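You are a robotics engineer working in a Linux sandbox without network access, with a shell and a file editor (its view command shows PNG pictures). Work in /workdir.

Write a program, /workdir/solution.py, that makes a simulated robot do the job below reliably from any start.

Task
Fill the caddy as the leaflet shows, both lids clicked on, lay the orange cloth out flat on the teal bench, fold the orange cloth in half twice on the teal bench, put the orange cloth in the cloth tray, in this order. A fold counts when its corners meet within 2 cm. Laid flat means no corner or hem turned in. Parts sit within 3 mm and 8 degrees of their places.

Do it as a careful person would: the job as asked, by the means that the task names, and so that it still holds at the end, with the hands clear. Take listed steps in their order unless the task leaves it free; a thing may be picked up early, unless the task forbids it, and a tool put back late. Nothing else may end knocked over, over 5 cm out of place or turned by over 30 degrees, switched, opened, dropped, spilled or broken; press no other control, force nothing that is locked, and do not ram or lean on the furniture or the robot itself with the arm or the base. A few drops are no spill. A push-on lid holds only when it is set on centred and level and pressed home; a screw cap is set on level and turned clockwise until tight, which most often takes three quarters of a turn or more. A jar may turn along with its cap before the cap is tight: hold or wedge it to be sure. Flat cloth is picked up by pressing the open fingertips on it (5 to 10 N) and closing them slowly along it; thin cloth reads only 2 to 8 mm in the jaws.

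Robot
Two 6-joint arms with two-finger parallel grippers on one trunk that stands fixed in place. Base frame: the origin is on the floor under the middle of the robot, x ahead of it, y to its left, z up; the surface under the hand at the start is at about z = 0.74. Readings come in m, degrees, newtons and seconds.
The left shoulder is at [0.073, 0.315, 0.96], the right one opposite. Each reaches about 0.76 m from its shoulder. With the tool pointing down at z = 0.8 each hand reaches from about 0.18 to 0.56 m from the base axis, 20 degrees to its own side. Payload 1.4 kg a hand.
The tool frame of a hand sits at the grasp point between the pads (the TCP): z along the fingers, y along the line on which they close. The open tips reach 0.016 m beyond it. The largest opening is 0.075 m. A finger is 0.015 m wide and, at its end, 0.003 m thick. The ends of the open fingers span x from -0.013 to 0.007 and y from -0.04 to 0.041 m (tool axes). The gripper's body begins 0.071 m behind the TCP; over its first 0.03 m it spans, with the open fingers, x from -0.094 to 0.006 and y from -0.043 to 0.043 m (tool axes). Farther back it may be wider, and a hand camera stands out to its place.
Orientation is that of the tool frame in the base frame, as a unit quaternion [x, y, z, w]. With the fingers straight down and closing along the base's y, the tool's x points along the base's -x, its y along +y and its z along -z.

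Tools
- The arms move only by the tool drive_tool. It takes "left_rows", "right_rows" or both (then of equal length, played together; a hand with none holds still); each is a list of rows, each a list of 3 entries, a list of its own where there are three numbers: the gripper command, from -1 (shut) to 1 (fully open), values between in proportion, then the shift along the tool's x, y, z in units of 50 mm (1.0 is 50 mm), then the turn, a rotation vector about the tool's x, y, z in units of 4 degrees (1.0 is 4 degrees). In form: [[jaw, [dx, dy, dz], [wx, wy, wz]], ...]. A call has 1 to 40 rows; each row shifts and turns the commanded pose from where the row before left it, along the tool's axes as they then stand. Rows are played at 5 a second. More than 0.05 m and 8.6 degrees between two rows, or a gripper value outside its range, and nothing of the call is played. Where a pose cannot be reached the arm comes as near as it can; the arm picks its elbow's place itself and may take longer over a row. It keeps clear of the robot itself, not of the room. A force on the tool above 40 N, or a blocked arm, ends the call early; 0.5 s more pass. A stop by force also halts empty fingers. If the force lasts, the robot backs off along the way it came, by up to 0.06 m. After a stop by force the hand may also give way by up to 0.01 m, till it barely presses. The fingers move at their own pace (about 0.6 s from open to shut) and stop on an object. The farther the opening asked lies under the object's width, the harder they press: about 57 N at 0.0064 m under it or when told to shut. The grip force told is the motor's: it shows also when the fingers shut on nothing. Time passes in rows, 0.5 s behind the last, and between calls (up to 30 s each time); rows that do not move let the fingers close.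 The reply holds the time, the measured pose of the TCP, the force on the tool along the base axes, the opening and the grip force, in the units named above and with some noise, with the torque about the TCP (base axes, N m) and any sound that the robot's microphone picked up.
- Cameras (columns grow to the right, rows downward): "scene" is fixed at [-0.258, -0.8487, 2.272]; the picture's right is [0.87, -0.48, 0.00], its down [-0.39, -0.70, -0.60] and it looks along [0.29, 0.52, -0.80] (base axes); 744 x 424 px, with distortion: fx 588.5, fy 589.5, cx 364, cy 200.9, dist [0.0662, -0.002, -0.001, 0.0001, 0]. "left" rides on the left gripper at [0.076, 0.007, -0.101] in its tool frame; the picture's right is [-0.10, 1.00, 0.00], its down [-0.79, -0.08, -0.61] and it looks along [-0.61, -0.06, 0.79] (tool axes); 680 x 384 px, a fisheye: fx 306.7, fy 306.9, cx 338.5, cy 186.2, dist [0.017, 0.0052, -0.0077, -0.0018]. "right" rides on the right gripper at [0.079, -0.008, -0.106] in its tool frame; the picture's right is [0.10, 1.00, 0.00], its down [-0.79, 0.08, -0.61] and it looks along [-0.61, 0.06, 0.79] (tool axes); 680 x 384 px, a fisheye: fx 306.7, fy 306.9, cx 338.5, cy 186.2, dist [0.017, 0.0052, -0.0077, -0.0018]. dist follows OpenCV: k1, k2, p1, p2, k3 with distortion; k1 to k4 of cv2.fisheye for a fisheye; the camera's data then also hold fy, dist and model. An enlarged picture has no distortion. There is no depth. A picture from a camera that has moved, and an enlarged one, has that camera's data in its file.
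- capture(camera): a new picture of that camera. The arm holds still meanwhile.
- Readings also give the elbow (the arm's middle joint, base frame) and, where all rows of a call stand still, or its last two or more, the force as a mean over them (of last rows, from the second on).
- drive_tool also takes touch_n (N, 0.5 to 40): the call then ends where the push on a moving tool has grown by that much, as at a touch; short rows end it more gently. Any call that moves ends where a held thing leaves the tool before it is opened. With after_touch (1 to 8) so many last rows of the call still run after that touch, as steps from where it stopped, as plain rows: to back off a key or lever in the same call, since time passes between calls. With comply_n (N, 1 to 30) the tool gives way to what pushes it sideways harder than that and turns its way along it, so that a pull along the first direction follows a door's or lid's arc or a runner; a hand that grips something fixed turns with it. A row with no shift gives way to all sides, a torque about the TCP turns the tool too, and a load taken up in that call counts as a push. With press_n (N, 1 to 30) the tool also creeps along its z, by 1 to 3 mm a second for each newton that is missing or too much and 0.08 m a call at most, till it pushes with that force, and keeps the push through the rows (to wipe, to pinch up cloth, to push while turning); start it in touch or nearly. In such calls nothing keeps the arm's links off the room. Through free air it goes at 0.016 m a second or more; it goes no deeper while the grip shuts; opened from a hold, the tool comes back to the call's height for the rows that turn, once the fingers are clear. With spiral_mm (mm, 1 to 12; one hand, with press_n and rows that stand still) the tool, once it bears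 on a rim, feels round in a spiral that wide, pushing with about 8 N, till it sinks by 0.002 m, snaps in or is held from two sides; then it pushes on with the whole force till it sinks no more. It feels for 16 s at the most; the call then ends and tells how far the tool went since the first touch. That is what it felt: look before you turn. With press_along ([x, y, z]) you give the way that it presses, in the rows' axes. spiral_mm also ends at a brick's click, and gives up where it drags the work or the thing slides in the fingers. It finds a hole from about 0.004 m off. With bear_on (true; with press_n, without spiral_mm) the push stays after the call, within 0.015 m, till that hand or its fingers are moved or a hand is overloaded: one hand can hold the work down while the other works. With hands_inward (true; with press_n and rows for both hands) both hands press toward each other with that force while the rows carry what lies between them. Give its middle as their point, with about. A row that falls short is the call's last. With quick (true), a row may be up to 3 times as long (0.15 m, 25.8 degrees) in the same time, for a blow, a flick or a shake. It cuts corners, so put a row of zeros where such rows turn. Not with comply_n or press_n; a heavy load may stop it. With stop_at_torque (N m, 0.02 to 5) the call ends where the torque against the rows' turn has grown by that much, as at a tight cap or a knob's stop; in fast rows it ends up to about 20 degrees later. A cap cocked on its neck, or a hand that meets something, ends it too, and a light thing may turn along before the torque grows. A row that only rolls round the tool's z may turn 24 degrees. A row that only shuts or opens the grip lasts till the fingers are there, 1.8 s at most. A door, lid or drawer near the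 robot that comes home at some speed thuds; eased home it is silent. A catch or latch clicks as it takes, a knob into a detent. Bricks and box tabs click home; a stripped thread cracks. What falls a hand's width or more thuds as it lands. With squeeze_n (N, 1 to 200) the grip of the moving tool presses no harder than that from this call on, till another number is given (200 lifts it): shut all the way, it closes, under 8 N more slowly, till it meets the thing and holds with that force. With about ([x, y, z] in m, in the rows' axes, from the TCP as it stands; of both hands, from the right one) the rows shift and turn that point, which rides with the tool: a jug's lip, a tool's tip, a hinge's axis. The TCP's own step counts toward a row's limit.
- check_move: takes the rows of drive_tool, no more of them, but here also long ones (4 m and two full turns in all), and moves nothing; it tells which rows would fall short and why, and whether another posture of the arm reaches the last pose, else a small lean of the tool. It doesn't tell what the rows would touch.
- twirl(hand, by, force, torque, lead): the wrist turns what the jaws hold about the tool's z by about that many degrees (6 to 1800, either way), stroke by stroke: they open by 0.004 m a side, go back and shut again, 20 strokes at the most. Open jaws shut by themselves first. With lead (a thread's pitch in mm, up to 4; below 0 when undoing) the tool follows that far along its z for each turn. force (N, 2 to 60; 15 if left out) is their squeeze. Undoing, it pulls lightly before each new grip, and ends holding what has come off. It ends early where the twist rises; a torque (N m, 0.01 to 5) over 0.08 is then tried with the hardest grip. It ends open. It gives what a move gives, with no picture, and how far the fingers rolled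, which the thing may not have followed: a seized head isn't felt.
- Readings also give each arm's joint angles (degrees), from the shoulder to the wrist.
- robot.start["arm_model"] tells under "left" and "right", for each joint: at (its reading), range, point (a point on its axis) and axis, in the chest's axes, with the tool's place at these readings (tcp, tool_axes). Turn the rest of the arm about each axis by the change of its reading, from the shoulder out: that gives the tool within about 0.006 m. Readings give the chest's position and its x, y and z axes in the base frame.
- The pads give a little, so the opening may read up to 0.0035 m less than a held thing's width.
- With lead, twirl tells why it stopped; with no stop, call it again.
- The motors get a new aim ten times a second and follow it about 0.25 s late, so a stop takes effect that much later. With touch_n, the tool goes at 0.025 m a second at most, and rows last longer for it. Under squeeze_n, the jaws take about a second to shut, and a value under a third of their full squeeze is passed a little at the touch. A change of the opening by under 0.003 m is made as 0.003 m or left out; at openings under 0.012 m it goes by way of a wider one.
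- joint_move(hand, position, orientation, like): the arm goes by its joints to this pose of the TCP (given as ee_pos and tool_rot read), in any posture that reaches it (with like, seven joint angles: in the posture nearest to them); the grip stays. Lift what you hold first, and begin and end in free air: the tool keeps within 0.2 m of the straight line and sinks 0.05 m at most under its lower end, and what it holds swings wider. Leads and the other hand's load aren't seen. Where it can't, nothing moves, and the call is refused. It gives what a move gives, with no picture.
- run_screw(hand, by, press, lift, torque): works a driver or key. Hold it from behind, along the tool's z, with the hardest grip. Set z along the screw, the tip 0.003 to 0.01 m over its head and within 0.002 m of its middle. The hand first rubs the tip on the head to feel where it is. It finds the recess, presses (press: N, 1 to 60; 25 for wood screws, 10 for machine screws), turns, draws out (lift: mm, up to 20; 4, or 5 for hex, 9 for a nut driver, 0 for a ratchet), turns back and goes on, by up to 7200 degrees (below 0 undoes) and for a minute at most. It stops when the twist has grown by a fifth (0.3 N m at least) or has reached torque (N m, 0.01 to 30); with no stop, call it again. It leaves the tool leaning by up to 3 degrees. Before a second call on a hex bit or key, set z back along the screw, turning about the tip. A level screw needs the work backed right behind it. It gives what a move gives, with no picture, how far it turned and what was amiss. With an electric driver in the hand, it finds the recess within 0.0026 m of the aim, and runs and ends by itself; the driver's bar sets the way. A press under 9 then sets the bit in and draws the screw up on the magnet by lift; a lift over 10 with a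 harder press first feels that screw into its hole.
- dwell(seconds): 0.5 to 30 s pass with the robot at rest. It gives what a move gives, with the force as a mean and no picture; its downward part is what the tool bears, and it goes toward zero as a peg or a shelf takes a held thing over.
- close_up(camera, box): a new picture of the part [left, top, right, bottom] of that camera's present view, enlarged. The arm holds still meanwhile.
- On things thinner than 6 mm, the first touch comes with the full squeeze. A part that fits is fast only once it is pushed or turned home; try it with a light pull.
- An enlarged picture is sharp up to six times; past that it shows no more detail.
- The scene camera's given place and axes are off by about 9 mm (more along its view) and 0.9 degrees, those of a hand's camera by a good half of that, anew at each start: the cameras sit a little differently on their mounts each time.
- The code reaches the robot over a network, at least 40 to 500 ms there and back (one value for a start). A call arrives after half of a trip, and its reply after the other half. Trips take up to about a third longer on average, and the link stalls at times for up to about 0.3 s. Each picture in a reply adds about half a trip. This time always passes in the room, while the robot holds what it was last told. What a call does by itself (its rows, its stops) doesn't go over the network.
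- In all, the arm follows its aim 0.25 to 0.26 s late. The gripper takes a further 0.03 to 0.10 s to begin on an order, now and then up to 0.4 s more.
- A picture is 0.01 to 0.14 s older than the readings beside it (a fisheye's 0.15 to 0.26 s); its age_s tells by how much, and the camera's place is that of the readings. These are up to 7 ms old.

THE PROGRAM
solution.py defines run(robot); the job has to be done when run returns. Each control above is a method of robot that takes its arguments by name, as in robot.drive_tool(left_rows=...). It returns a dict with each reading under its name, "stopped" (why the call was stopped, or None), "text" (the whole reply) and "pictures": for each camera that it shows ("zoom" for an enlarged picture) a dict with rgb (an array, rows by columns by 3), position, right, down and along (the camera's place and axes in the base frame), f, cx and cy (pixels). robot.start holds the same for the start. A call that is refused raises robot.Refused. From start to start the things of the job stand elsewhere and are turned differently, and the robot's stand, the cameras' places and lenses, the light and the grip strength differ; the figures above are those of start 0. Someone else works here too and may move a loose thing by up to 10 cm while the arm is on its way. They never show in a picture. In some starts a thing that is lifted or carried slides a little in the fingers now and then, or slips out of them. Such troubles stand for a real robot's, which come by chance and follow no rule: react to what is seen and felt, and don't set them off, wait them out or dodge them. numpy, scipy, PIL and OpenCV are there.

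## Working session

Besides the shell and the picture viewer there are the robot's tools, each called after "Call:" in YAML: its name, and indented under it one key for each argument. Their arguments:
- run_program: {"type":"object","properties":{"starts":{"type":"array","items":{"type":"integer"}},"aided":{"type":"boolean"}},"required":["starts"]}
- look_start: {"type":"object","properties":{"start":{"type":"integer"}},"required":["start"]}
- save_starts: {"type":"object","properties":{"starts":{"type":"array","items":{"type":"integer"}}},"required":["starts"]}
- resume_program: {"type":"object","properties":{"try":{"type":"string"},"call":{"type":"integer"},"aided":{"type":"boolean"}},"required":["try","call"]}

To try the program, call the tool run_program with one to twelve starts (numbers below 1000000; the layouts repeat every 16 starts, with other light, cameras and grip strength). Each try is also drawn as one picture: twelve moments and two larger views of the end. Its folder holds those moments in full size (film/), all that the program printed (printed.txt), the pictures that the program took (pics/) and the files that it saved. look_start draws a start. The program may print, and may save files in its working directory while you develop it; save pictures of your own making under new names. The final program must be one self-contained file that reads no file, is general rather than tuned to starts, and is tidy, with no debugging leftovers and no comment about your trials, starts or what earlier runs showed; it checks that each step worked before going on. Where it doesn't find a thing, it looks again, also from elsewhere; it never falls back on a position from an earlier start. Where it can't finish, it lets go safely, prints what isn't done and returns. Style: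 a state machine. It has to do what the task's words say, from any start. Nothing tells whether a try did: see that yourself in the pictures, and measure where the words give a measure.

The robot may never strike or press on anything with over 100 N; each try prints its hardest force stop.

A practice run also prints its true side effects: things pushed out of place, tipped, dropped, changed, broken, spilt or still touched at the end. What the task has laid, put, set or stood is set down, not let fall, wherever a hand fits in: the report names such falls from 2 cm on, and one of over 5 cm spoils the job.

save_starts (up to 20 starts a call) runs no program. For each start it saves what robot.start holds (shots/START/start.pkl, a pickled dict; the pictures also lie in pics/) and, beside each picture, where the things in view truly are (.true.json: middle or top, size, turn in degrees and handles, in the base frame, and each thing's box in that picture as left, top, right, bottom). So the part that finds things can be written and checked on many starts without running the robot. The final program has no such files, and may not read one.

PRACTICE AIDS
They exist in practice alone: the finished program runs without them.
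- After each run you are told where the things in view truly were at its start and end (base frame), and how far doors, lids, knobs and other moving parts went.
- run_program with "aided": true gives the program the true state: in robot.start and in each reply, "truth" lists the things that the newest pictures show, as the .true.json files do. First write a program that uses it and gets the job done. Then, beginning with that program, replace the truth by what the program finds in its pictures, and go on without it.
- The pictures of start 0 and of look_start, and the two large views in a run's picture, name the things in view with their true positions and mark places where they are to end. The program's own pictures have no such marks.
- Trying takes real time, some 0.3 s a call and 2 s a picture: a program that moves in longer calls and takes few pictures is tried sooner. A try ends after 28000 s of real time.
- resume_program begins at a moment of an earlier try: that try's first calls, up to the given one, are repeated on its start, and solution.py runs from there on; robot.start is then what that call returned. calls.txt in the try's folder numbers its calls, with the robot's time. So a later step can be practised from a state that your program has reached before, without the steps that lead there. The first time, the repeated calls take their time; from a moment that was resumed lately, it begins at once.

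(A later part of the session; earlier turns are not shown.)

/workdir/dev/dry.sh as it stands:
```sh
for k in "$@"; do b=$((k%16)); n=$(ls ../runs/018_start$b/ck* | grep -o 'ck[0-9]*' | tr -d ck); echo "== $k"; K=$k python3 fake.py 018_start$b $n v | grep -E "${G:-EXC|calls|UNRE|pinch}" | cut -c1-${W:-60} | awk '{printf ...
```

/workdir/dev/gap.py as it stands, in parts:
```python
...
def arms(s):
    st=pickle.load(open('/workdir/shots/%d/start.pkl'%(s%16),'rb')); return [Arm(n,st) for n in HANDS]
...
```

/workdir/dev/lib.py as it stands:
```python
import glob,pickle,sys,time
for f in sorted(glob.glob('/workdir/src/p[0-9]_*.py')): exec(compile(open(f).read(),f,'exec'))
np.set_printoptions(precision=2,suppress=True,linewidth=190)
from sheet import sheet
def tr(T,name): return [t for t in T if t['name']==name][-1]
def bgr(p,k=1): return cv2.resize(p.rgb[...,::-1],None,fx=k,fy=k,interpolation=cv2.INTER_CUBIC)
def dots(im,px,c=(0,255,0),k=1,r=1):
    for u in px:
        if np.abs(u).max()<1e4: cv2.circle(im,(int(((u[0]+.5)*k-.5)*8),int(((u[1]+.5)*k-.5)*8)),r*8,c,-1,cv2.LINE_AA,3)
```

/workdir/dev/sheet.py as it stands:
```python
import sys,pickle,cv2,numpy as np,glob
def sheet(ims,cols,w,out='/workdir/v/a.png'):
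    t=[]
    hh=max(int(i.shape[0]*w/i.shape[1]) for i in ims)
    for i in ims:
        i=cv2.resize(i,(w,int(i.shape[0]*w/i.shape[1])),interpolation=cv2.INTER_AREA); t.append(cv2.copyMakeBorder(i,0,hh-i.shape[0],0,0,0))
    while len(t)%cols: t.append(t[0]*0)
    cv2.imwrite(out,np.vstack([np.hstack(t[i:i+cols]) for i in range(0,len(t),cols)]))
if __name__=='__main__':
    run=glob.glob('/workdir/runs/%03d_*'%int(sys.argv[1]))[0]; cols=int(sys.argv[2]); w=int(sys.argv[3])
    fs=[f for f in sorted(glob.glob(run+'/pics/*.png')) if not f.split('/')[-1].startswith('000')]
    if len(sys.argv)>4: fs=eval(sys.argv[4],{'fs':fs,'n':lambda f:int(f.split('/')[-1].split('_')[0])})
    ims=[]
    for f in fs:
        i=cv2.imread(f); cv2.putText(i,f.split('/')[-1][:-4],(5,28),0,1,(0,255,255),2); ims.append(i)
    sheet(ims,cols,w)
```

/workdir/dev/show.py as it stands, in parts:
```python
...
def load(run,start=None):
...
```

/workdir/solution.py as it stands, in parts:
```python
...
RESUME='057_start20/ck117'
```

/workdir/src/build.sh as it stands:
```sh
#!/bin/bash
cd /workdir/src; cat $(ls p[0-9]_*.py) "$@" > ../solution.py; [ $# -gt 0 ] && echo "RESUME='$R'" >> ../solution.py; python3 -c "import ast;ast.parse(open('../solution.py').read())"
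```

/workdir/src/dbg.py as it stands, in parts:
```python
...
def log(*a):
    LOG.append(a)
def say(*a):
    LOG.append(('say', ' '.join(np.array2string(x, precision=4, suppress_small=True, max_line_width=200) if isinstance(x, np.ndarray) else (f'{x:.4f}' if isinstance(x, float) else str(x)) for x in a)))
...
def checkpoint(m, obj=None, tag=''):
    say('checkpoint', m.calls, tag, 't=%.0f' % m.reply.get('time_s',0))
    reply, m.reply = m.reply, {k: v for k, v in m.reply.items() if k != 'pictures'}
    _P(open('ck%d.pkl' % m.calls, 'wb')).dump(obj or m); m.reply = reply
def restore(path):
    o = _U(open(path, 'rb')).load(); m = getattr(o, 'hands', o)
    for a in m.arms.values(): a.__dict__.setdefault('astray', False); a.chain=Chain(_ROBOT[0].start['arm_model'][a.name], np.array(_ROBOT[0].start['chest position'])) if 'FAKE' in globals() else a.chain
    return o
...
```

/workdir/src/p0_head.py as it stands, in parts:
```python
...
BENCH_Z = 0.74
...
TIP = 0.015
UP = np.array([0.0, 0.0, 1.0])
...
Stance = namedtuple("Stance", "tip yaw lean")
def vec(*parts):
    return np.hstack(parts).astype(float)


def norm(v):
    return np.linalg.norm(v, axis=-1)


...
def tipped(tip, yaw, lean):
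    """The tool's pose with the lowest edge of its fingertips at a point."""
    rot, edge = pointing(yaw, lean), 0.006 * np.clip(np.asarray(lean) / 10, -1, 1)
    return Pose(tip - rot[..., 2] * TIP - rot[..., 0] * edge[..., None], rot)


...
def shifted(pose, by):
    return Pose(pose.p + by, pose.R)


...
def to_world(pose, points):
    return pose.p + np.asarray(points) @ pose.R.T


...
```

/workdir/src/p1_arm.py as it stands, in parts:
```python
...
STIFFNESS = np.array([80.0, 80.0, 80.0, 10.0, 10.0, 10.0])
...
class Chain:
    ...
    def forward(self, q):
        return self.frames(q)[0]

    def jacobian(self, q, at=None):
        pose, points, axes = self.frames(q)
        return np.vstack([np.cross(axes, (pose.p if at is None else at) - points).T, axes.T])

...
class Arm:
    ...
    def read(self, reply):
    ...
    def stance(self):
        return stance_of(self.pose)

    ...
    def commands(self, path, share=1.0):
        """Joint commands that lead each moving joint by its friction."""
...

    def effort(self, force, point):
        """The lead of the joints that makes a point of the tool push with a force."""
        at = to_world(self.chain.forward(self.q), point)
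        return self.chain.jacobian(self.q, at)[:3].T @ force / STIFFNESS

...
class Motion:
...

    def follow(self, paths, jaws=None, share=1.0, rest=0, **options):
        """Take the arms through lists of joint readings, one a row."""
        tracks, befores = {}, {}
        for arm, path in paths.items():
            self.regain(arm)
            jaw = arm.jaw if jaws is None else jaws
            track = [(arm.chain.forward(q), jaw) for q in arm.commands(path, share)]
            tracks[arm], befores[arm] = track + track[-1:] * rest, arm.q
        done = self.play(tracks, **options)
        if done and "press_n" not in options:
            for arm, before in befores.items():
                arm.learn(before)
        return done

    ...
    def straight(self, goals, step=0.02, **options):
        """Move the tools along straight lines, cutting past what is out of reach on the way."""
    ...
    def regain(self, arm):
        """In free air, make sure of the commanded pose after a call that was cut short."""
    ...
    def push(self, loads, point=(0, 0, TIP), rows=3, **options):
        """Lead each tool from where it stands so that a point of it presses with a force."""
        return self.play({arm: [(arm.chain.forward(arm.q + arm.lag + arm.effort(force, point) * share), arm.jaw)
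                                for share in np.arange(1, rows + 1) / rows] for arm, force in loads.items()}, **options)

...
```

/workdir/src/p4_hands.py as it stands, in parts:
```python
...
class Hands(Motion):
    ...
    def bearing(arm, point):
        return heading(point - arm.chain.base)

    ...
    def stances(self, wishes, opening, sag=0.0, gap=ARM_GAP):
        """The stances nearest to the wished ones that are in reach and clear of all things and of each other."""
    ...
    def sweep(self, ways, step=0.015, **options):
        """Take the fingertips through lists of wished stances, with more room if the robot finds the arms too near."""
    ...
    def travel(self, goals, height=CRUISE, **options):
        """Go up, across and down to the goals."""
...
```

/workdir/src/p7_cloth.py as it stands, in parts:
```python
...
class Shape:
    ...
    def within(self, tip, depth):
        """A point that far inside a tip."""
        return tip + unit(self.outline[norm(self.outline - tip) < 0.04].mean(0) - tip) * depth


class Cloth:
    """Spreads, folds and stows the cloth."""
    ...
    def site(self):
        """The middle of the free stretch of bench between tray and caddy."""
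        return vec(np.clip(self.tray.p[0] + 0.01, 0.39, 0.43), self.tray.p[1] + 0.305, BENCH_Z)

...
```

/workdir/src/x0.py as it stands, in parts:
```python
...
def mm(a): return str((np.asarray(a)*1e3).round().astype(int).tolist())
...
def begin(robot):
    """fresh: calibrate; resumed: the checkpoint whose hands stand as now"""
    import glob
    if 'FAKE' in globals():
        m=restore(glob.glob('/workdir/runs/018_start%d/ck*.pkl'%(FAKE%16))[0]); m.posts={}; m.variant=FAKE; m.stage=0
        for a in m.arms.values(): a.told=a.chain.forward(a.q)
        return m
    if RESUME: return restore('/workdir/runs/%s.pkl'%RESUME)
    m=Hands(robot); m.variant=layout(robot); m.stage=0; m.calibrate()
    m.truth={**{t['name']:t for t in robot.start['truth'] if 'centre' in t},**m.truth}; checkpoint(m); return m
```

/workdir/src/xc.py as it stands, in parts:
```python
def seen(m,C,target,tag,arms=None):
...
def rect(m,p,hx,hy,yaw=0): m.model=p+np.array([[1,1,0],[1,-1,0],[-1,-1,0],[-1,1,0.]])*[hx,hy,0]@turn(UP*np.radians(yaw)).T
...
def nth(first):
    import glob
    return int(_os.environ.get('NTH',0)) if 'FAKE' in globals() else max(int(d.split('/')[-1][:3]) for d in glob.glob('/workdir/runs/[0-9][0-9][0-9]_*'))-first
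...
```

Call:
resume_program:
  try: "057_start20"
  call: 117
  aided: true

```text
start 20: the program ran to its end; ended at 333 s after 23 calls; force stops 0; side effects: none; picture: runs/062_start20/film.png
truly, at the start (base frame, m): blue pump dispenser middle [0.353, 0.221, 0.777], turned -99.0 degrees; white swab tube middle [0.337, 0.405, 0.779], turned -62.0 degrees; yellow cleaner dropper middle [0.336, 0.497, 0.785], turned -129.0 degrees; red dust blower middle [0.235, 0.38, 0.79], turned -4.0 degrees; steel dispenser lid middle [0.251, 0.295, 0.747], turned -146.0 degrees; green tube lid middle [0.488, 0.452, 0.747], turned 153.0 degrees; orange cloth middle [0.409, -0.073, 0.757], its own corners [[0.433, -0.067, 0.741], [0.447, -0.13, 0.74], [0.293, -0.056, 0.741], [0.367, 0.072, 0.742]], 31% lying open; teal bench top [0.49, 0.05, 0.74], turned -90.0 degrees; cloth tray top [0.385, -0.35, 0.744], turned -90.0 degrees; cleaning caddy middle [0.485, 0.31, 0.753], turned -90.0 degrees; leaflet middle [0.649, 0.372, 0.873], turned -93.0 degrees; cloth tray middle [0.385, -0.35, 0.752], turned -90.0 degrees
truly, at the end (base frame, m): blue pump dispenser middle [0.353, 0.221, 0.777], turned -99.0 degrees; white swab tube middle [0.337, 0.405, 0.779], turned -62.0 degrees; yellow cleaner dropper middle [0.336, 0.497, 0.785], turned -129.0 degrees; steel dispenser lid middle [0.251, 0.295, 0.747], turned -146.0 degrees; green tube lid middle [0.488, 0.452, 0.747], turned 153.0 degrees; orange cloth middle [0.489, -0.089, 0.744], its own corners [[0.514, 0.008, 0.741], [0.513, 0.007, 0.741], [0.518, 0.015, 0.749], [0.516, 0.017, 0.746]], 25% lying open; teal bench top [0.49, 0.05, 0.74], turned -90.0 degrees; cloth tray top [0.385,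 -0.35, 0.744], turned -90.0 degrees; cloth tray middle [0.385, -0.35, 0.752], turned -90.0 degrees; cleaning caddy middle [0.485, 0.31, 0.753], turned -90.0 degrees; leaflet middle [0.649, 0.372, 0.873], turned -93.0 degrees
```

Call:
resume_program:
  try: "057_start20"
  call: 117
  aided: true

```text
start 20: the program ran to its end; ended at 348 s after 24 calls; force stops 0; side effects: none; picture: runs/063_start20/film.png
truly, at the start (base frame, m): blue pump dispenser middle [0.353, 0.221, 0.777], turned -99.0 degrees; white swab tube middle [0.337, 0.405, 0.779], turned -62.0 degrees; yellow cleaner dropper middle [0.336, 0.497, 0.785], turned -129.0 degrees; red dust blower middle [0.235, 0.38, 0.79], turned -4.0 degrees; steel dispenser lid middle [0.251, 0.295, 0.747], turned -146.0 degrees; green tube lid middle [0.488, 0.452, 0.747], turned 153.0 degrees; orange cloth middle [0.409, -0.073, 0.757], its own corners [[0.433, -0.067, 0.741], [0.447, -0.13, 0.74], [0.293, -0.056, 0.741], [0.367, 0.072, 0.742]], 31% lying open; teal bench top [0.49, 0.05, 0.74], turned -90.0 degrees; cloth tray top [0.385, -0.35, 0.744], turned -90.0 degrees; cleaning caddy middle [0.485, 0.31, 0.753], turned -90.0 degrees; leaflet middle [0.649, 0.372, 0.873], turned -93.0 degrees; cloth tray middle [0.385, -0.35, 0.752], turned -90.0 degrees
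truly, at the end (base frame, m): blue pump dispenser middle [0.353, 0.221, 0.777], turned -99.0 degrees; white swab tube middle [0.337, 0.405, 0.779], turned -62.0 degrees; yellow cleaner dropper middle [0.336, 0.497, 0.785], turned -129.0 degrees; steel dispenser lid middle [0.251, 0.295, 0.747], turned -146.0 degrees; green tube lid middle [0.488, 0.452, 0.747], turned 153.0 degrees; orange cloth middle [0.48, -0.092, 0.745], its own corners [[0.516, 0.007, 0.743], [0.506, 0.006, 0.745], [0.475, -0.017, 0.743], [0.471, -0.036, 0.763]], 25% lying open; teal bench top [0.49, 0.05, 0.74], turned -90.0 degrees; cloth tray top [0.385, -0.35, 0.744], turned -90.0 degrees; cloth tray middle [0.385, -0.35, 0.752], turned -90.0 degrees; cleaning caddy middle [0.485, 0.31, 0.753], turned -90.0 degrees; leaflet middle [0.649, 0.372, 0.873], turned -93.0 degrees
```

```bash
cd /workdir; cat runs/06[23]_start20/say.txt | grep -v "checkp\|wide\|apex" | cut -c1-150; cd dev; cat > pk.py <<'EOF'
from lib import *
ims=[]; n=int(sys.argv[2])
for r in sys.argv[1].split(','):
  for d in sorted(glob.glob('/workdir/runs/%03d_start*'%int(r))):
    L=[e for e in pickle.load(open(d+'/log.pkl','rb')) if e[0]=='call' and e[4].get('pictures')]
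    for e in L[-n:]: im=list(e[4]['pictures'].values())[0]['rgb'][...,::-1]; ims.append(cv2.resize(im[:220,170:490],None,fx=1.2,fy=1.2,interpolation=cv2.INTER_CUBIC))
ims+=[ims[0]*0]*(-len(ims)%4); cv2.imwrite('../v/a.png',np.vstack([np.hstack(ims[i:i+4]) for i in range(0,len(ims),4)]))
EOF
python3 pk.py 62,63 2
```

```text
((-90, -130), (0.04, 0.026), 0.014, 0.04, [(0.014, 0.009)])
laid 122 [[-2, 1, 6], [0, 0, 5], [-33, -7, 19], [-28, -2, 20]] -107/32 -101/-34
  drop 122 l -107/32 w2.4 [484, -19, 759] r -101/-34 w1.9 [543, -116, 758]
free 129 [[-2, 1, 4], [0, 0, 3], [-42, 13, 16], [-47, 6, 28]] -72/20 -25/0
wiped 140 [[2, 1, 1], [0, 1, 1], [9, 6, 9], [8, 8, 6]] -72/20 -25/-0
((-135, -130), (0.04, 0.026), 0.014, 0.04, [(0.014, 0.009)])
laid 123 [[1, 0, 5], [-1, 0, 4], [-23, -28, 30], [-19, -27, 36]] -152/-9 -95/-25
  drop 123 l -152/-9 w2.4 [486, -34, 764] r -95/-25 w1.9 [537, -115, 759]
free 130 [[-9, -2, 7], [-1, -3, 9], [-48, -5, 19], [-67, -30, 20]] -72/20 -25/0
wiped 141 [[8, -3, 3], [-1, 0, 5], [-39, -5, 3], [-52, -20, 23]] -72/19 -25/-0
```

View /workdir/v/a.png

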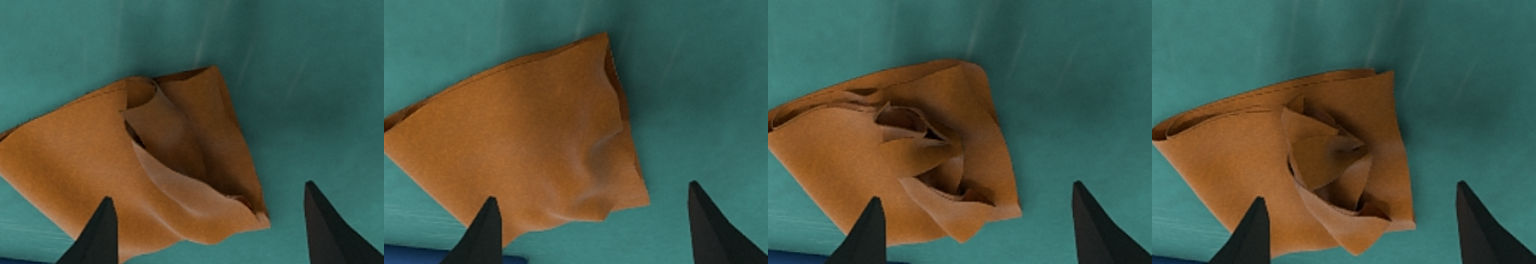

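```bash
cd /workdir/dev; N=8 python3 fv.py 25 200 heap,r 0,4,16,20,31,12
```

```text
(no output)
```

View /workdir/v/a.png

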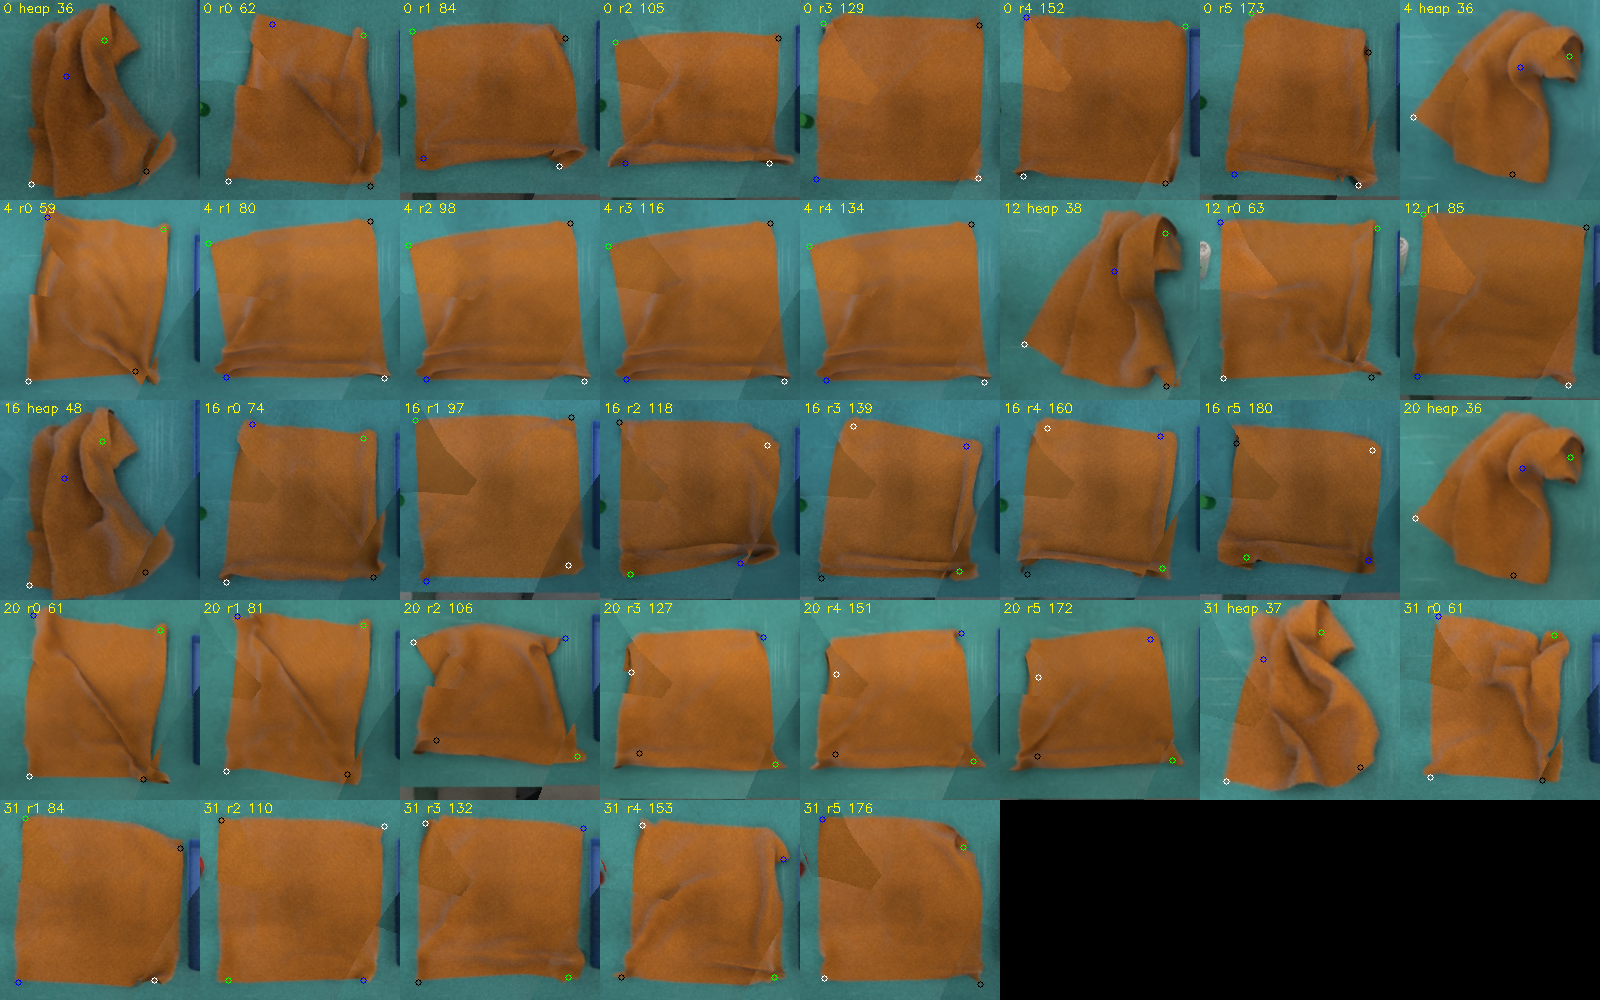

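```bash
cd /workdir/src; cp x6.py x9.py; python3 - <<'EOF'
s=open('p1_arm.py').read()
s=s.replace('''    def effort(self, force, point):
        """The lead of the joints that makes a point of the tool push with a force."""
        at = to_world(self.chain.forward(self.q), point)
        return self.chain.jacobian(self.q, at)[:3].T @ force / STIFFNESS''','''    def effort(self, q, force, point=(0, 0, TIP)):
        """The lead of the joints that makes a point of the tool push with a force."""
        return self.chain.jacobian(q, to_world(self.chain.forward(q), point))[:3].T @ force / STIFFNESS''')
s=s.replace("arm.effort(force, point)","arm.effort(arm.q, force, point)")
s=s.replace('''    def follow(self, paths, jaws=None, share=1.0, rest=0, **options):
        """Take the arms through lists of joint readings, one a row."""''','''    def follow(self, paths, jaws=None, share=1.0, rest=0, press=0.0, **options):
        """Take the arms through lists of joint readings, one a row, with the fingertips pressing down so hard."""''')
s=s.replace("track = [(arm.chain.forward(q), jaw) for q in arm.commands(path, share)]","track = [(arm.chain.forward(q + arm.effort(q, -press * UP)), jaw) for q in arm.commands(path, share)]")
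s=s.replace('if done and "press_n" not in options:','if done and not press:')
open('p1_arm.py','w').write(s)
s=open('x0.py').read()
s=s.replace("    if RESUME: return restore('/workdir/runs/%s.pkl'%RESUME)\n","""    if RESUME=='auto':
        import glob
        q=np.array(robot.start['left_joint angles']+robot.start['right_joint angles']) if 'left_ee_pos' in robot.start else None
        run,call=eval(open('/workdir/next.txt').read())[nth(FIRST)]; ck=sorted(glob.glob('/workdir/runs/%s/ck*.pkl'%run),key=lambda f:int(f.split('ck')[-1][:-4])); m=restore([f for f in ck if int(f.split('ck')[-1][:-4])<=call][-1])
        m.calls=call; m.call('dwell',seconds=.5)
        for a in m.arms.values(): a.jaw=a.width*(a.width>.005); a.astray=True; m.regain(a)
        return m
    if RESUME: return restore('/workdir/runs/%s.pkl'%RESUME)
""")
open('x0.py','w').write(s)
EOF
cat > x6.py <<'EOF'

def slide(m,C,spots,moves,force=3,step=.012):
    st=m.stances({a:Stance(p+UP*.001,m.bearing(a,p),0) for a,p in spots.items()},0.,sag=.02)
    m.travel({a:shifted(tipped(*s),UP*.03) for a,s in st.items()},.84,jaws=0.); m.straight({a:tipped(*s) for a,s in st.items()},.008); m.push({a:-force*UP for a in st})
    say('  down',*[mm(a.stance.tip-spots[a]) for a in st])
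    m.sweep({a:[s._replace(tip=s.tip+moves[a])] for a,s in st.items()},step,press=force,rest=1)
    say('  slid',*['%s %.0f/%.0f'%(mm(a.stance.tip-spots[a]-moves[a]),*a.stance[1:]) for a in st])
    m.sweep({a:[a.stance._replace(tip=a.stance.tip+UP*.05)] for a in st})
def drag(m,C,s,side,x):
    ends=s.tips[[side,(side+1)%4]]; ends=ends[np.argsort(-ends[:,1])]; pts=[s.within(e,.022) for e in ends]; n=norm(pts[0]-pts[1])+.012
    mid=vec(x,C.site[1],BENCH_Z)
    slide(m,C,dict(zip(C.both,pts)),{a:mid+vec(0,n/2*k,0)-p for a,p,k in zip(C.both,pts,(1,-1))}); return mid+vec(.135*(1 if side==0 else -1),0,0)
FIRST=64
def work(robot):
    m=begin(robot); C=Cloth(m); c=C.site; rect(m,c,.15,.15); s=seen(m,C,c,'r0')
    for i,(side,x) in enumerate(((2,.65),(0,.28))):
        c=drag(m,C,s,side,x); rect(m,c,.15,.15); s=seen(m,C,c,'r%d'%(i+1))
    checkpoint(m)
EOF
echo "[('025_start0',84),('025_start4',80),('025_start16',97),('025_start20',127),('025_start31',84)]" > ../next.txt
R=auto ./build.sh dbg.py x0.py xc.py x6.py; cd ../dev; for n in 0; do NTH=$n G="EXC|UNR|calls|slid" W=120 bash dry.sh 0 4 15; done; ls ../runs/025_start{0,4,16,20,31}/ck*
```

```text
== 0
calls 33 t 55 |   slid [-12, 1, -18] 41/45 [-16, -5, -20] 20/32 |   slid [0, 1, -2] -26/-0 [0, 0, -3] 28/0 | 
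== 4
calls 33 t 55 |   slid [-14, 4, -20] 29/45 [-17, -3, -19] 14/28 |   slid [-1, 2, -3] -34/-0 [0, -1, -2] 20/0 | 
== 15
calls 35 t 80 |   slid [-14, 1, -18] 41/45 [-15, -5, -19] 21/28 |   slid [-2, 2, -2] -26/-1 [-1, -1, -3] 28/-0 | 
../runs/025_start0/ck105.pkl
../runs/025_start0/ck129.pkl
../runs/025_start0/ck152.pkl
../runs/025_start0/ck173.pkl
../runs/025_start0/ck196.pkl
../runs/025_start0/ck217.pkl
../runs/025_start0/ck30.pkl
../runs/025_start0/ck62.pkl
../runs/025_start0/ck84.pkl
../runs/025_start16/ck118.pkl
../runs/025_start16/ck139.pkl
../runs/025_start16/ck160.pkl
../runs/025_start16/ck180.pkl
../runs/025_start16/ck200.pkl
../runs/025_start16/ck223.pkl
../runs/025_start16/ck42.pkl
../runs/025_start16/ck74.pkl
../runs/025_start16/ck97.pkl
../runs/025_start20/ck106.pkl
../runs/025_start20/ck127.pkl
../runs/025_start20/ck151.pkl
../runs/025_start20/ck172.pkl
../runs/025_start20/ck193.pkl
../runs/025_start20/ck215.pkl
../runs/025_start20/ck30.pkl
../runs/025_start20/ck61.pkl
../runs/025_start20/ck81.pkl
../runs/025_start31/ck110.pkl
../runs/025_start31/ck132.pkl
../runs/025_start31/ck153.pkl
../runs/025_start31/ck176.pkl
../runs/025_start31/ck196.pkl
../runs/025_start31/ck217.pkl
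../runs/025_start31/ck31.pkl
../runs/025_start31/ck61.pkl
../runs/025_start31/ck84.pkl
../runs/025_start4/ck116.pkl
../runs/025_start4/ck134.pkl
../runs/025_start4/ck30.pkl
../runs/025_start4/ck59.pkl
../runs/025_start4/ck80.pkl
../runs/025_start4/ck98.pkl
```

```bash
cd /workdir/src; sed -i 's/(2,.65)/(2,.63)/' x6.py; R=auto ./build.sh dbg.py x0.py xc.py x6.py; echo
```

```text
(no output)
```

Call:
resume_program:
  try: "025_start0"
  call: 84
  aided: true

```text
start 0: the program ran to its end; ended at 277 s after 35 calls; force stops 0; side effects: none; picture: runs/064_start0/film.png
truly, at the start (base frame, m): blue pump dispenser middle [0.301, 0.291, 0.777], turned 115.0 degrees; white swab tube middle [0.367, 0.352, 0.779], turned 116.0 degrees; yellow cleaner dropper middle [0.385, 0.423, 0.785], turned -160.0 degrees; red dust blower middle [0.371, 0.285, 0.79], turned 88.0 degrees; steel dispenser lid middle [0.235, 0.328, 0.747], turned -95.0 degrees; green tube lid middle [0.36, 0.19, 0.747], turned -172.0 degrees; orange cloth middle [0.378, -0.047, 0.756], its own corners [[0.403, -0.012, 0.741], [0.451, -0.062, 0.741], [0.28, -0.117, 0.741], [0.263, 0.033, 0.743]], 31% lying open; teal bench top [0.49, 0.1, 0.74], turned -90.0 degrees; cloth tray top [0.385, -0.3, 0.744], turned -90.0 degrees; cleaning caddy middle [0.485, 0.36, 0.753], turned -90.0 degrees; cloth tray middle [0.385, -0.3, 0.752], turned -90.0 degrees
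truly, at the end (base frame, m): blue pump dispenser middle [0.301, 0.291, 0.777], turned 115.0 degrees; white swab tube middle [0.367, 0.352, 0.779], turned 116.0 degrees; yellow cleaner dropper middle [0.385, 0.423, 0.785], turned -160.0 degrees; red dust blower middle [0.371, 0.285, 0.79], turned 88.0 degrees; steel dispenser lid middle [0.235, 0.328, 0.747], turned -95.0 degrees; green tube lid middle [0.36, 0.19, 0.747], turned -172.0 degrees; orange cloth middle [0.43, 0.004, 0.741], its own corners [[0.269, 0.16, 0.741], [0.583, 0.161, 0.741], [0.576, -0.136, 0.763], [0.278, -0.155, 0.741]], 100% lying open; teal bench top [0.49, 0.1, 0.74], turned -90.0 degrees; cloth tray top [0.385, -0.3, 0.744], turned -90.0 degrees; cloth tray middle [0.385, -0.3, 0.752], turned -90.0 degrees; cleaning caddy middle [0.485, 0.36, 0.753], turned -90.0 degrees
```

```bash
cd /workdir; cat runs/064_start*/say.txt | grep -v "checkp" | cut -c1-170
```

```text
r0 93 open 0.8000 top 0.7680 A0.81 len [310, 247, 284, 262] span [202, 204, 171, 191] miss [21, 52, 28, 5] gaps [242]
  down [1, 0, 1] [-1, 0, 0]
  slid [-6, 0, 1] 9/43 [-14, 8, -1] 26/30
r1 106 open 0.9400 top 0.7610 A0.97 len [327, 305, 273, 309] span [207, 211, 196, 210] miss [9, 4, 5, 5] gaps [287]
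  down [0, 1, 1] [-5, 0, -1]
  slid [10, -4, 3] -29/3 [10, 1, 0] 29/2
r2 119 open 1.0000 top 0.7630 A1.02 len [317, 311, 298, 307] span [218, 217, 211, 213] miss [5, 4, 9, 8] gaps [298]
```

Call:
resume_program:
  try: "025_start4"
  call: 80
  aided: true

```text
start 4: the program ran to its end; ended at 273 s after 37 calls; force stops 0; side effects: none; picture: runs/065_start4/film.png
truly, at the start (base frame, m): blue pump dispenser middle [0.353, 0.221, 0.777], turned -99.0 degrees; white swab tube middle [0.337, 0.405, 0.779], turned -62.0 degrees; yellow cleaner dropper middle [0.336, 0.497, 0.785], turned -129.0 degrees; red dust blower middle [0.235, 0.38, 0.79], turned -4.0 degrees; steel dispenser lid middle [0.251, 0.295, 0.747], turned -146.0 degrees; green tube lid middle [0.488, 0.452, 0.747], turned 153.0 degrees; orange cloth middle [0.409, -0.073, 0.757], its own corners [[0.433, -0.067, 0.741], [0.447, -0.13, 0.74], [0.293, -0.056, 0.741], [0.367, 0.072, 0.742]], 31% lying open; teal bench top [0.49, 0.05, 0.74], turned -90.0 degrees; cloth tray top [0.385, -0.35, 0.744], turned -90.0 degrees; cleaning caddy middle [0.485, 0.31, 0.753], turned -90.0 degrees; cloth tray middle [0.385, -0.35, 0.752], turned -90.0 degrees; leaflet middle [0.649, 0.372, 0.873], turned -93.0 degrees
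truly, at the end (base frame, m): blue pump dispenser middle [0.353, 0.221, 0.777], turned -99.0 degrees; white swab tube middle [0.337, 0.405, 0.779], turned -62.0 degrees; yellow cleaner dropper middle [0.336, 0.497, 0.785], turned -129.0 degrees; red dust blower middle [0.235, 0.38, 0.79], turned -4.0 degrees; steel dispenser lid middle [0.251, 0.295, 0.747], turned -146.0 degrees; green tube lid middle [0.488, 0.452, 0.747], turned 153.0 degrees; orange cloth middle [0.432, -0.04, 0.741], its own corners [[0.276, 0.109, 0.75], [0.583, 0.117, 0.741], [0.587, -0.193, 0.75], [0.275, -0.198, 0.741]], 99% lying open; teal bench top [0.49, 0.05, 0.74], turned -90.0 degrees; cloth tray top [0.385, -0.35, 0.744], turned -90.0 degrees; cloth tray middle [0.385, -0.35, 0.752], turned -90.0 degrees; cleaning caddy middle [0.485, 0.31, 0.753], turned -90.0 degrees
```

Call:
resume_program:
  try: "025_start16"
  call: 97
  aided: true

```text
start 16: the program ran to its end; ended at 248 s after 35 calls; force stops 0; side effects: none; picture: runs/066_start16/film.png
truly, at the start (base frame, m): blue pump dispenser middle [0.301, 0.291, 0.777], turned 115.0 degrees; white swab tube middle [0.367, 0.352, 0.779], turned 116.0 degrees; yellow cleaner dropper middle [0.385, 0.423, 0.785], turned -160.0 degrees; red dust blower middle [0.371, 0.285, 0.79], turned 88.0 degrees; steel dispenser lid middle [0.235, 0.328, 0.747], turned -95.0 degrees; green tube lid middle [0.36, 0.19, 0.747], turned -172.0 degrees; orange cloth middle [0.378, -0.047, 0.756], its own corners [[0.403, -0.012, 0.741], [0.451, -0.062, 0.741], [0.28, -0.117, 0.741], [0.263, 0.033, 0.743]], 31% lying open; teal bench top [0.49, 0.1, 0.74], turned -90.0 degrees; cloth tray top [0.385, -0.3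, 0.744], turned -90.0 degrees; cleaning caddy middle [0.485, 0.36, 0.753], turned -90.0 degrees; leaflet middle [0.657, 0.419, 0.873], turned -84.0 degrees; cloth tray middle [0.385, -0.3, 0.752], turned -90.0 degrees
truly, at the end (base frame, m): blue pump dispenser middle [0.301, 0.291, 0.777], turned 115.0 degrees; white swab tube middle [0.367, 0.352, 0.779], turned 116.0 degrees; yellow cleaner dropper middle [0.385, 0.423, 0.785], turned -160.0 degrees; red dust blower middle [0.371, 0.285, 0.79], turned 88.0 degrees; steel dispenser lid middle [0.235, 0.328, 0.747], turned -95.0 degrees; green tube lid middle [0.36, 0.19, 0.747], turned -172.0 degrees; orange cloth middle [0.435, -0.001, 0.741], its own corners [[0.275, 0.153, 0.744], [0.59, 0.154, 0.741], [0.592, -0.155, 0.741], [0.277, -0.157, 0.741]], 98% lying open; teal bench top [0.49, 0.1, 0.74], turned -90.0 degrees; cloth tray top [0.385, -0.3, 0.744], turned -90.0 degrees; cloth tray middle [0.385, -0.3, 0.752], turned -90.0 degrees; cleaning caddy middle [0.485, 0.36, 0.753], turned -90.0 degrees
```

Call:
resume_program:
  try: "025_start20"
  call: 127
  aided: true

```text
start 20: the program ran to its end; ended at 373 s after 36 calls; force stops 0; side effects: none; picture: runs/067_start20/film.png
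truly, at the start (base frame, m): blue pump dispenser middle [0.353, 0.221, 0.777], turned -99.0 degrees; white swab tube middle [0.337, 0.405, 0.779], turned -62.0 degrees; yellow cleaner dropper middle [0.336, 0.497, 0.785], turned -129.0 degrees; red dust blower middle [0.235, 0.38, 0.79], turned -4.0 degrees; steel dispenser lid middle [0.251, 0.295, 0.747], turned -146.0 degrees; green tube lid middle [0.488, 0.452, 0.747], turned 153.0 degrees; orange cloth middle [0.409, -0.073, 0.757], its own corners [[0.433, -0.067, 0.741], [0.447, -0.13, 0.74], [0.293, -0.056, 0.741], [0.367, 0.072, 0.742]], 31% lying open; teal bench top [0.49, 0.05, 0.74], turned -90.0 degrees; cloth tray top [0.385, -0.35, 0.744], turned -90.0 degrees; cleaning caddy middle [0.485, 0.31, 0.753], turned -90.0 degrees; leaflet middle [0.649, 0.372, 0.873], turned -93.0 degrees; cloth tray middle [0.385, -0.35, 0.752], turned -90.0 degrees
truly, at the end (base frame, m): blue pump dispenser middle [0.353, 0.221, 0.777], turned -99.0 degrees; white swab tube middle [0.337, 0.405, 0.779], turned -62.0 degrees; yellow cleaner dropper middle [0.336, 0.497, 0.785], turned -129.0 degrees; red dust blower middle [0.235, 0.38, 0.79], turned -4.0 degrees; steel dispenser lid middle [0.251, 0.295, 0.747], turned -146.0 degrees; green tube lid middle [0.488, 0.452, 0.747], turned 153.0 degrees; orange cloth middle [0.437, -0.047, 0.742], its own corners [[0.585, -0.207, 0.748], [0.271, -0.191, 0.741], [0.293, 0.099, 0.755], [0.561, 0.096, 0.741]], 93% lying open; teal bench top [0.49, 0.05, 0.74], turned -90.0 degrees; cloth tray top [0.385, -0.35, 0.744], turned -90.0 degrees; cloth tray middle [0.385, -0.35, 0.752], turned -90.0 degrees; cleaning caddy middle [0.485, 0.31, 0.753], turned -90.0 degrees
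```

Call:
resume_program:
  try: "025_start31"
  call: 84
  aided: true

```text
start 31: the program ran to its end; ended at 248 s after 36 calls; force stops 0; side effects: none; picture: runs/068_start31/film.png
truly, at the start (base frame, m): blue pump dispenser middle [0.392, 0.356, 0.777], turned -26.0 degrees; white swab tube middle [0.351, 0.418, 0.779], turned 91.0 degrees; yellow cleaner dropper middle [0.483, 0.571, 0.785], turned 5.0 degrees; red dust blower middle [0.448, 0.204, 0.79], turned -113.0 degrees; steel dispenser lid middle [0.279, 0.338, 0.747], turned -62.0 degrees; green tube lid middle [0.328, 0.493, 0.747], turned 177.0 degrees; orange cloth middle [0.458, -0.008, 0.756], its own corners [[0.499, 0.055, 0.741], [0.535, -0.02, 0.741], [0.359, -0.071, 0.741], [0.341, 0.103, 0.743]], 34% lying open; teal bench top [0.49, 0.1, 0.74], turned -90.0 degrees; cloth tray top [0.385, -0.3, 0.744], turned -90.0 degrees; cleaning caddy middle [0.485, 0.36, 0.753], turned -90.0 degrees; cloth tray middle [0.385, -0.3, 0.752], turned -90.0 degrees; leaflet middle [0.68, 0.434, 0.873], turned -91.0 degrees
truly, at the end (base frame, m): blue pump dispenser middle [0.392, 0.356, 0.777], turned -26.0 degrees; white swab tube middle [0.351, 0.418, 0.779], turned 91.0 degrees; yellow cleaner dropper middle [0.483, 0.571, 0.785], turned 5.0 degrees; red dust blower middle [0.448, 0.204, 0.79], turned -113.0 degrees; steel dispenser lid middle [0.279, 0.338, 0.747], turned -62.0 degrees; green tube lid middle [0.328, 0.493, 0.747], turned 177.0 degrees; orange cloth middle [0.44, -0.002, 0.741], its own corners [[0.288, 0.162, 0.741], [0.599, 0.146, 0.741], [0.585, -0.163, 0.746], [0.276, -0.152, 0.742]], 100% lying open; teal bench top [0.49, 0.1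, 0.74], turned -90.0 degrees; cloth tray top [0.385, -0.3, 0.744], turned -90.0 degrees; cloth tray middle [0.385, -0.3, 0.752], turned -90.0 degrees; cleaning caddy middle [0.485, 0.36, 0.753], turned -90.0 degrees
```

```bash
cd /workdir; cat runs/06[5-8]_start*/say.txt | grep -v "checkp\|down\|slid" | cut -c1-170; cd dev; N=6 python3 fv.py 64,65,66,67,68 260 r
```

```text
r0 89 open 0.8900 top 0.7680 A0.91 len [284, 300, 311, 266] span [203, 214, 205, 202] miss [17, 13, 2, 5] gaps [256]
r1 104 open 0.9700 top 0.7510 A0.99 len [306, 304, 301, 301] span [210, 217, 216, 209] miss [3, 4, 2, 10] gaps [302]
r2 117 open 0.9900 top 0.7510 A1.00 len [308, 306, 307, 297] span [216, 219, 216, 211] miss [4, 3, 2, 9] gaps [307]
r0 106 open 0.9500 top 0.7600 A0.97 len [300, 305, 303, 301] span [216, 206, 202, 209] miss [10, 29, 7, 8] gaps [271]
r1 119 open 0.9600 top 0.7580 A0.97 len [308, 299, 298, 304] span [215, 208, 209, 211] miss [7, 5, 7, 9] gaps [295]
r2 132 open 0.9800 top 0.7490 A1.00 len [305, 308, 306, 303] span [220, 212, 212, 211] miss [3, 8, 8, 11] gaps [309]
r0 136 open 0.7300 top 0.7710 A0.75 len [297, 273, 251, 244] span [198, 207, 172, 167] miss [46, 18, 14, 53] gaps [156]
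r1 150 open 0.9000 top 0.7600 A0.93 len [311, 306, 252, 314] span [213, 206, 208, 185] miss [21, 13, 3, 58] gaps [221]
r2 163 open 0.9300 top 0.7570 A0.96 len [321, 311, 264, 303] span [217, 213, 210, 187] miss [17, 3, 3, 22] gaps [268]
r0 93 open 0.9400 top 0.7610 A0.98 len [308, 297, 302, 317] span [213, 194, 195, 213] miss [8, 27, 13, 5] gaps [257]
r1 107 open 0.9500 top 0.7580 A0.99 len [316, 294, 293, 316] span [215, 200, 205, 209] miss [6, 11, 5, 7] gaps [289]
r2 120 open 1.0000 top 0.7530 A1.02 len [316, 307, 302, 314] span [217, 216, 212, 212] miss [5, 7, 7, 8] gaps [309]
```

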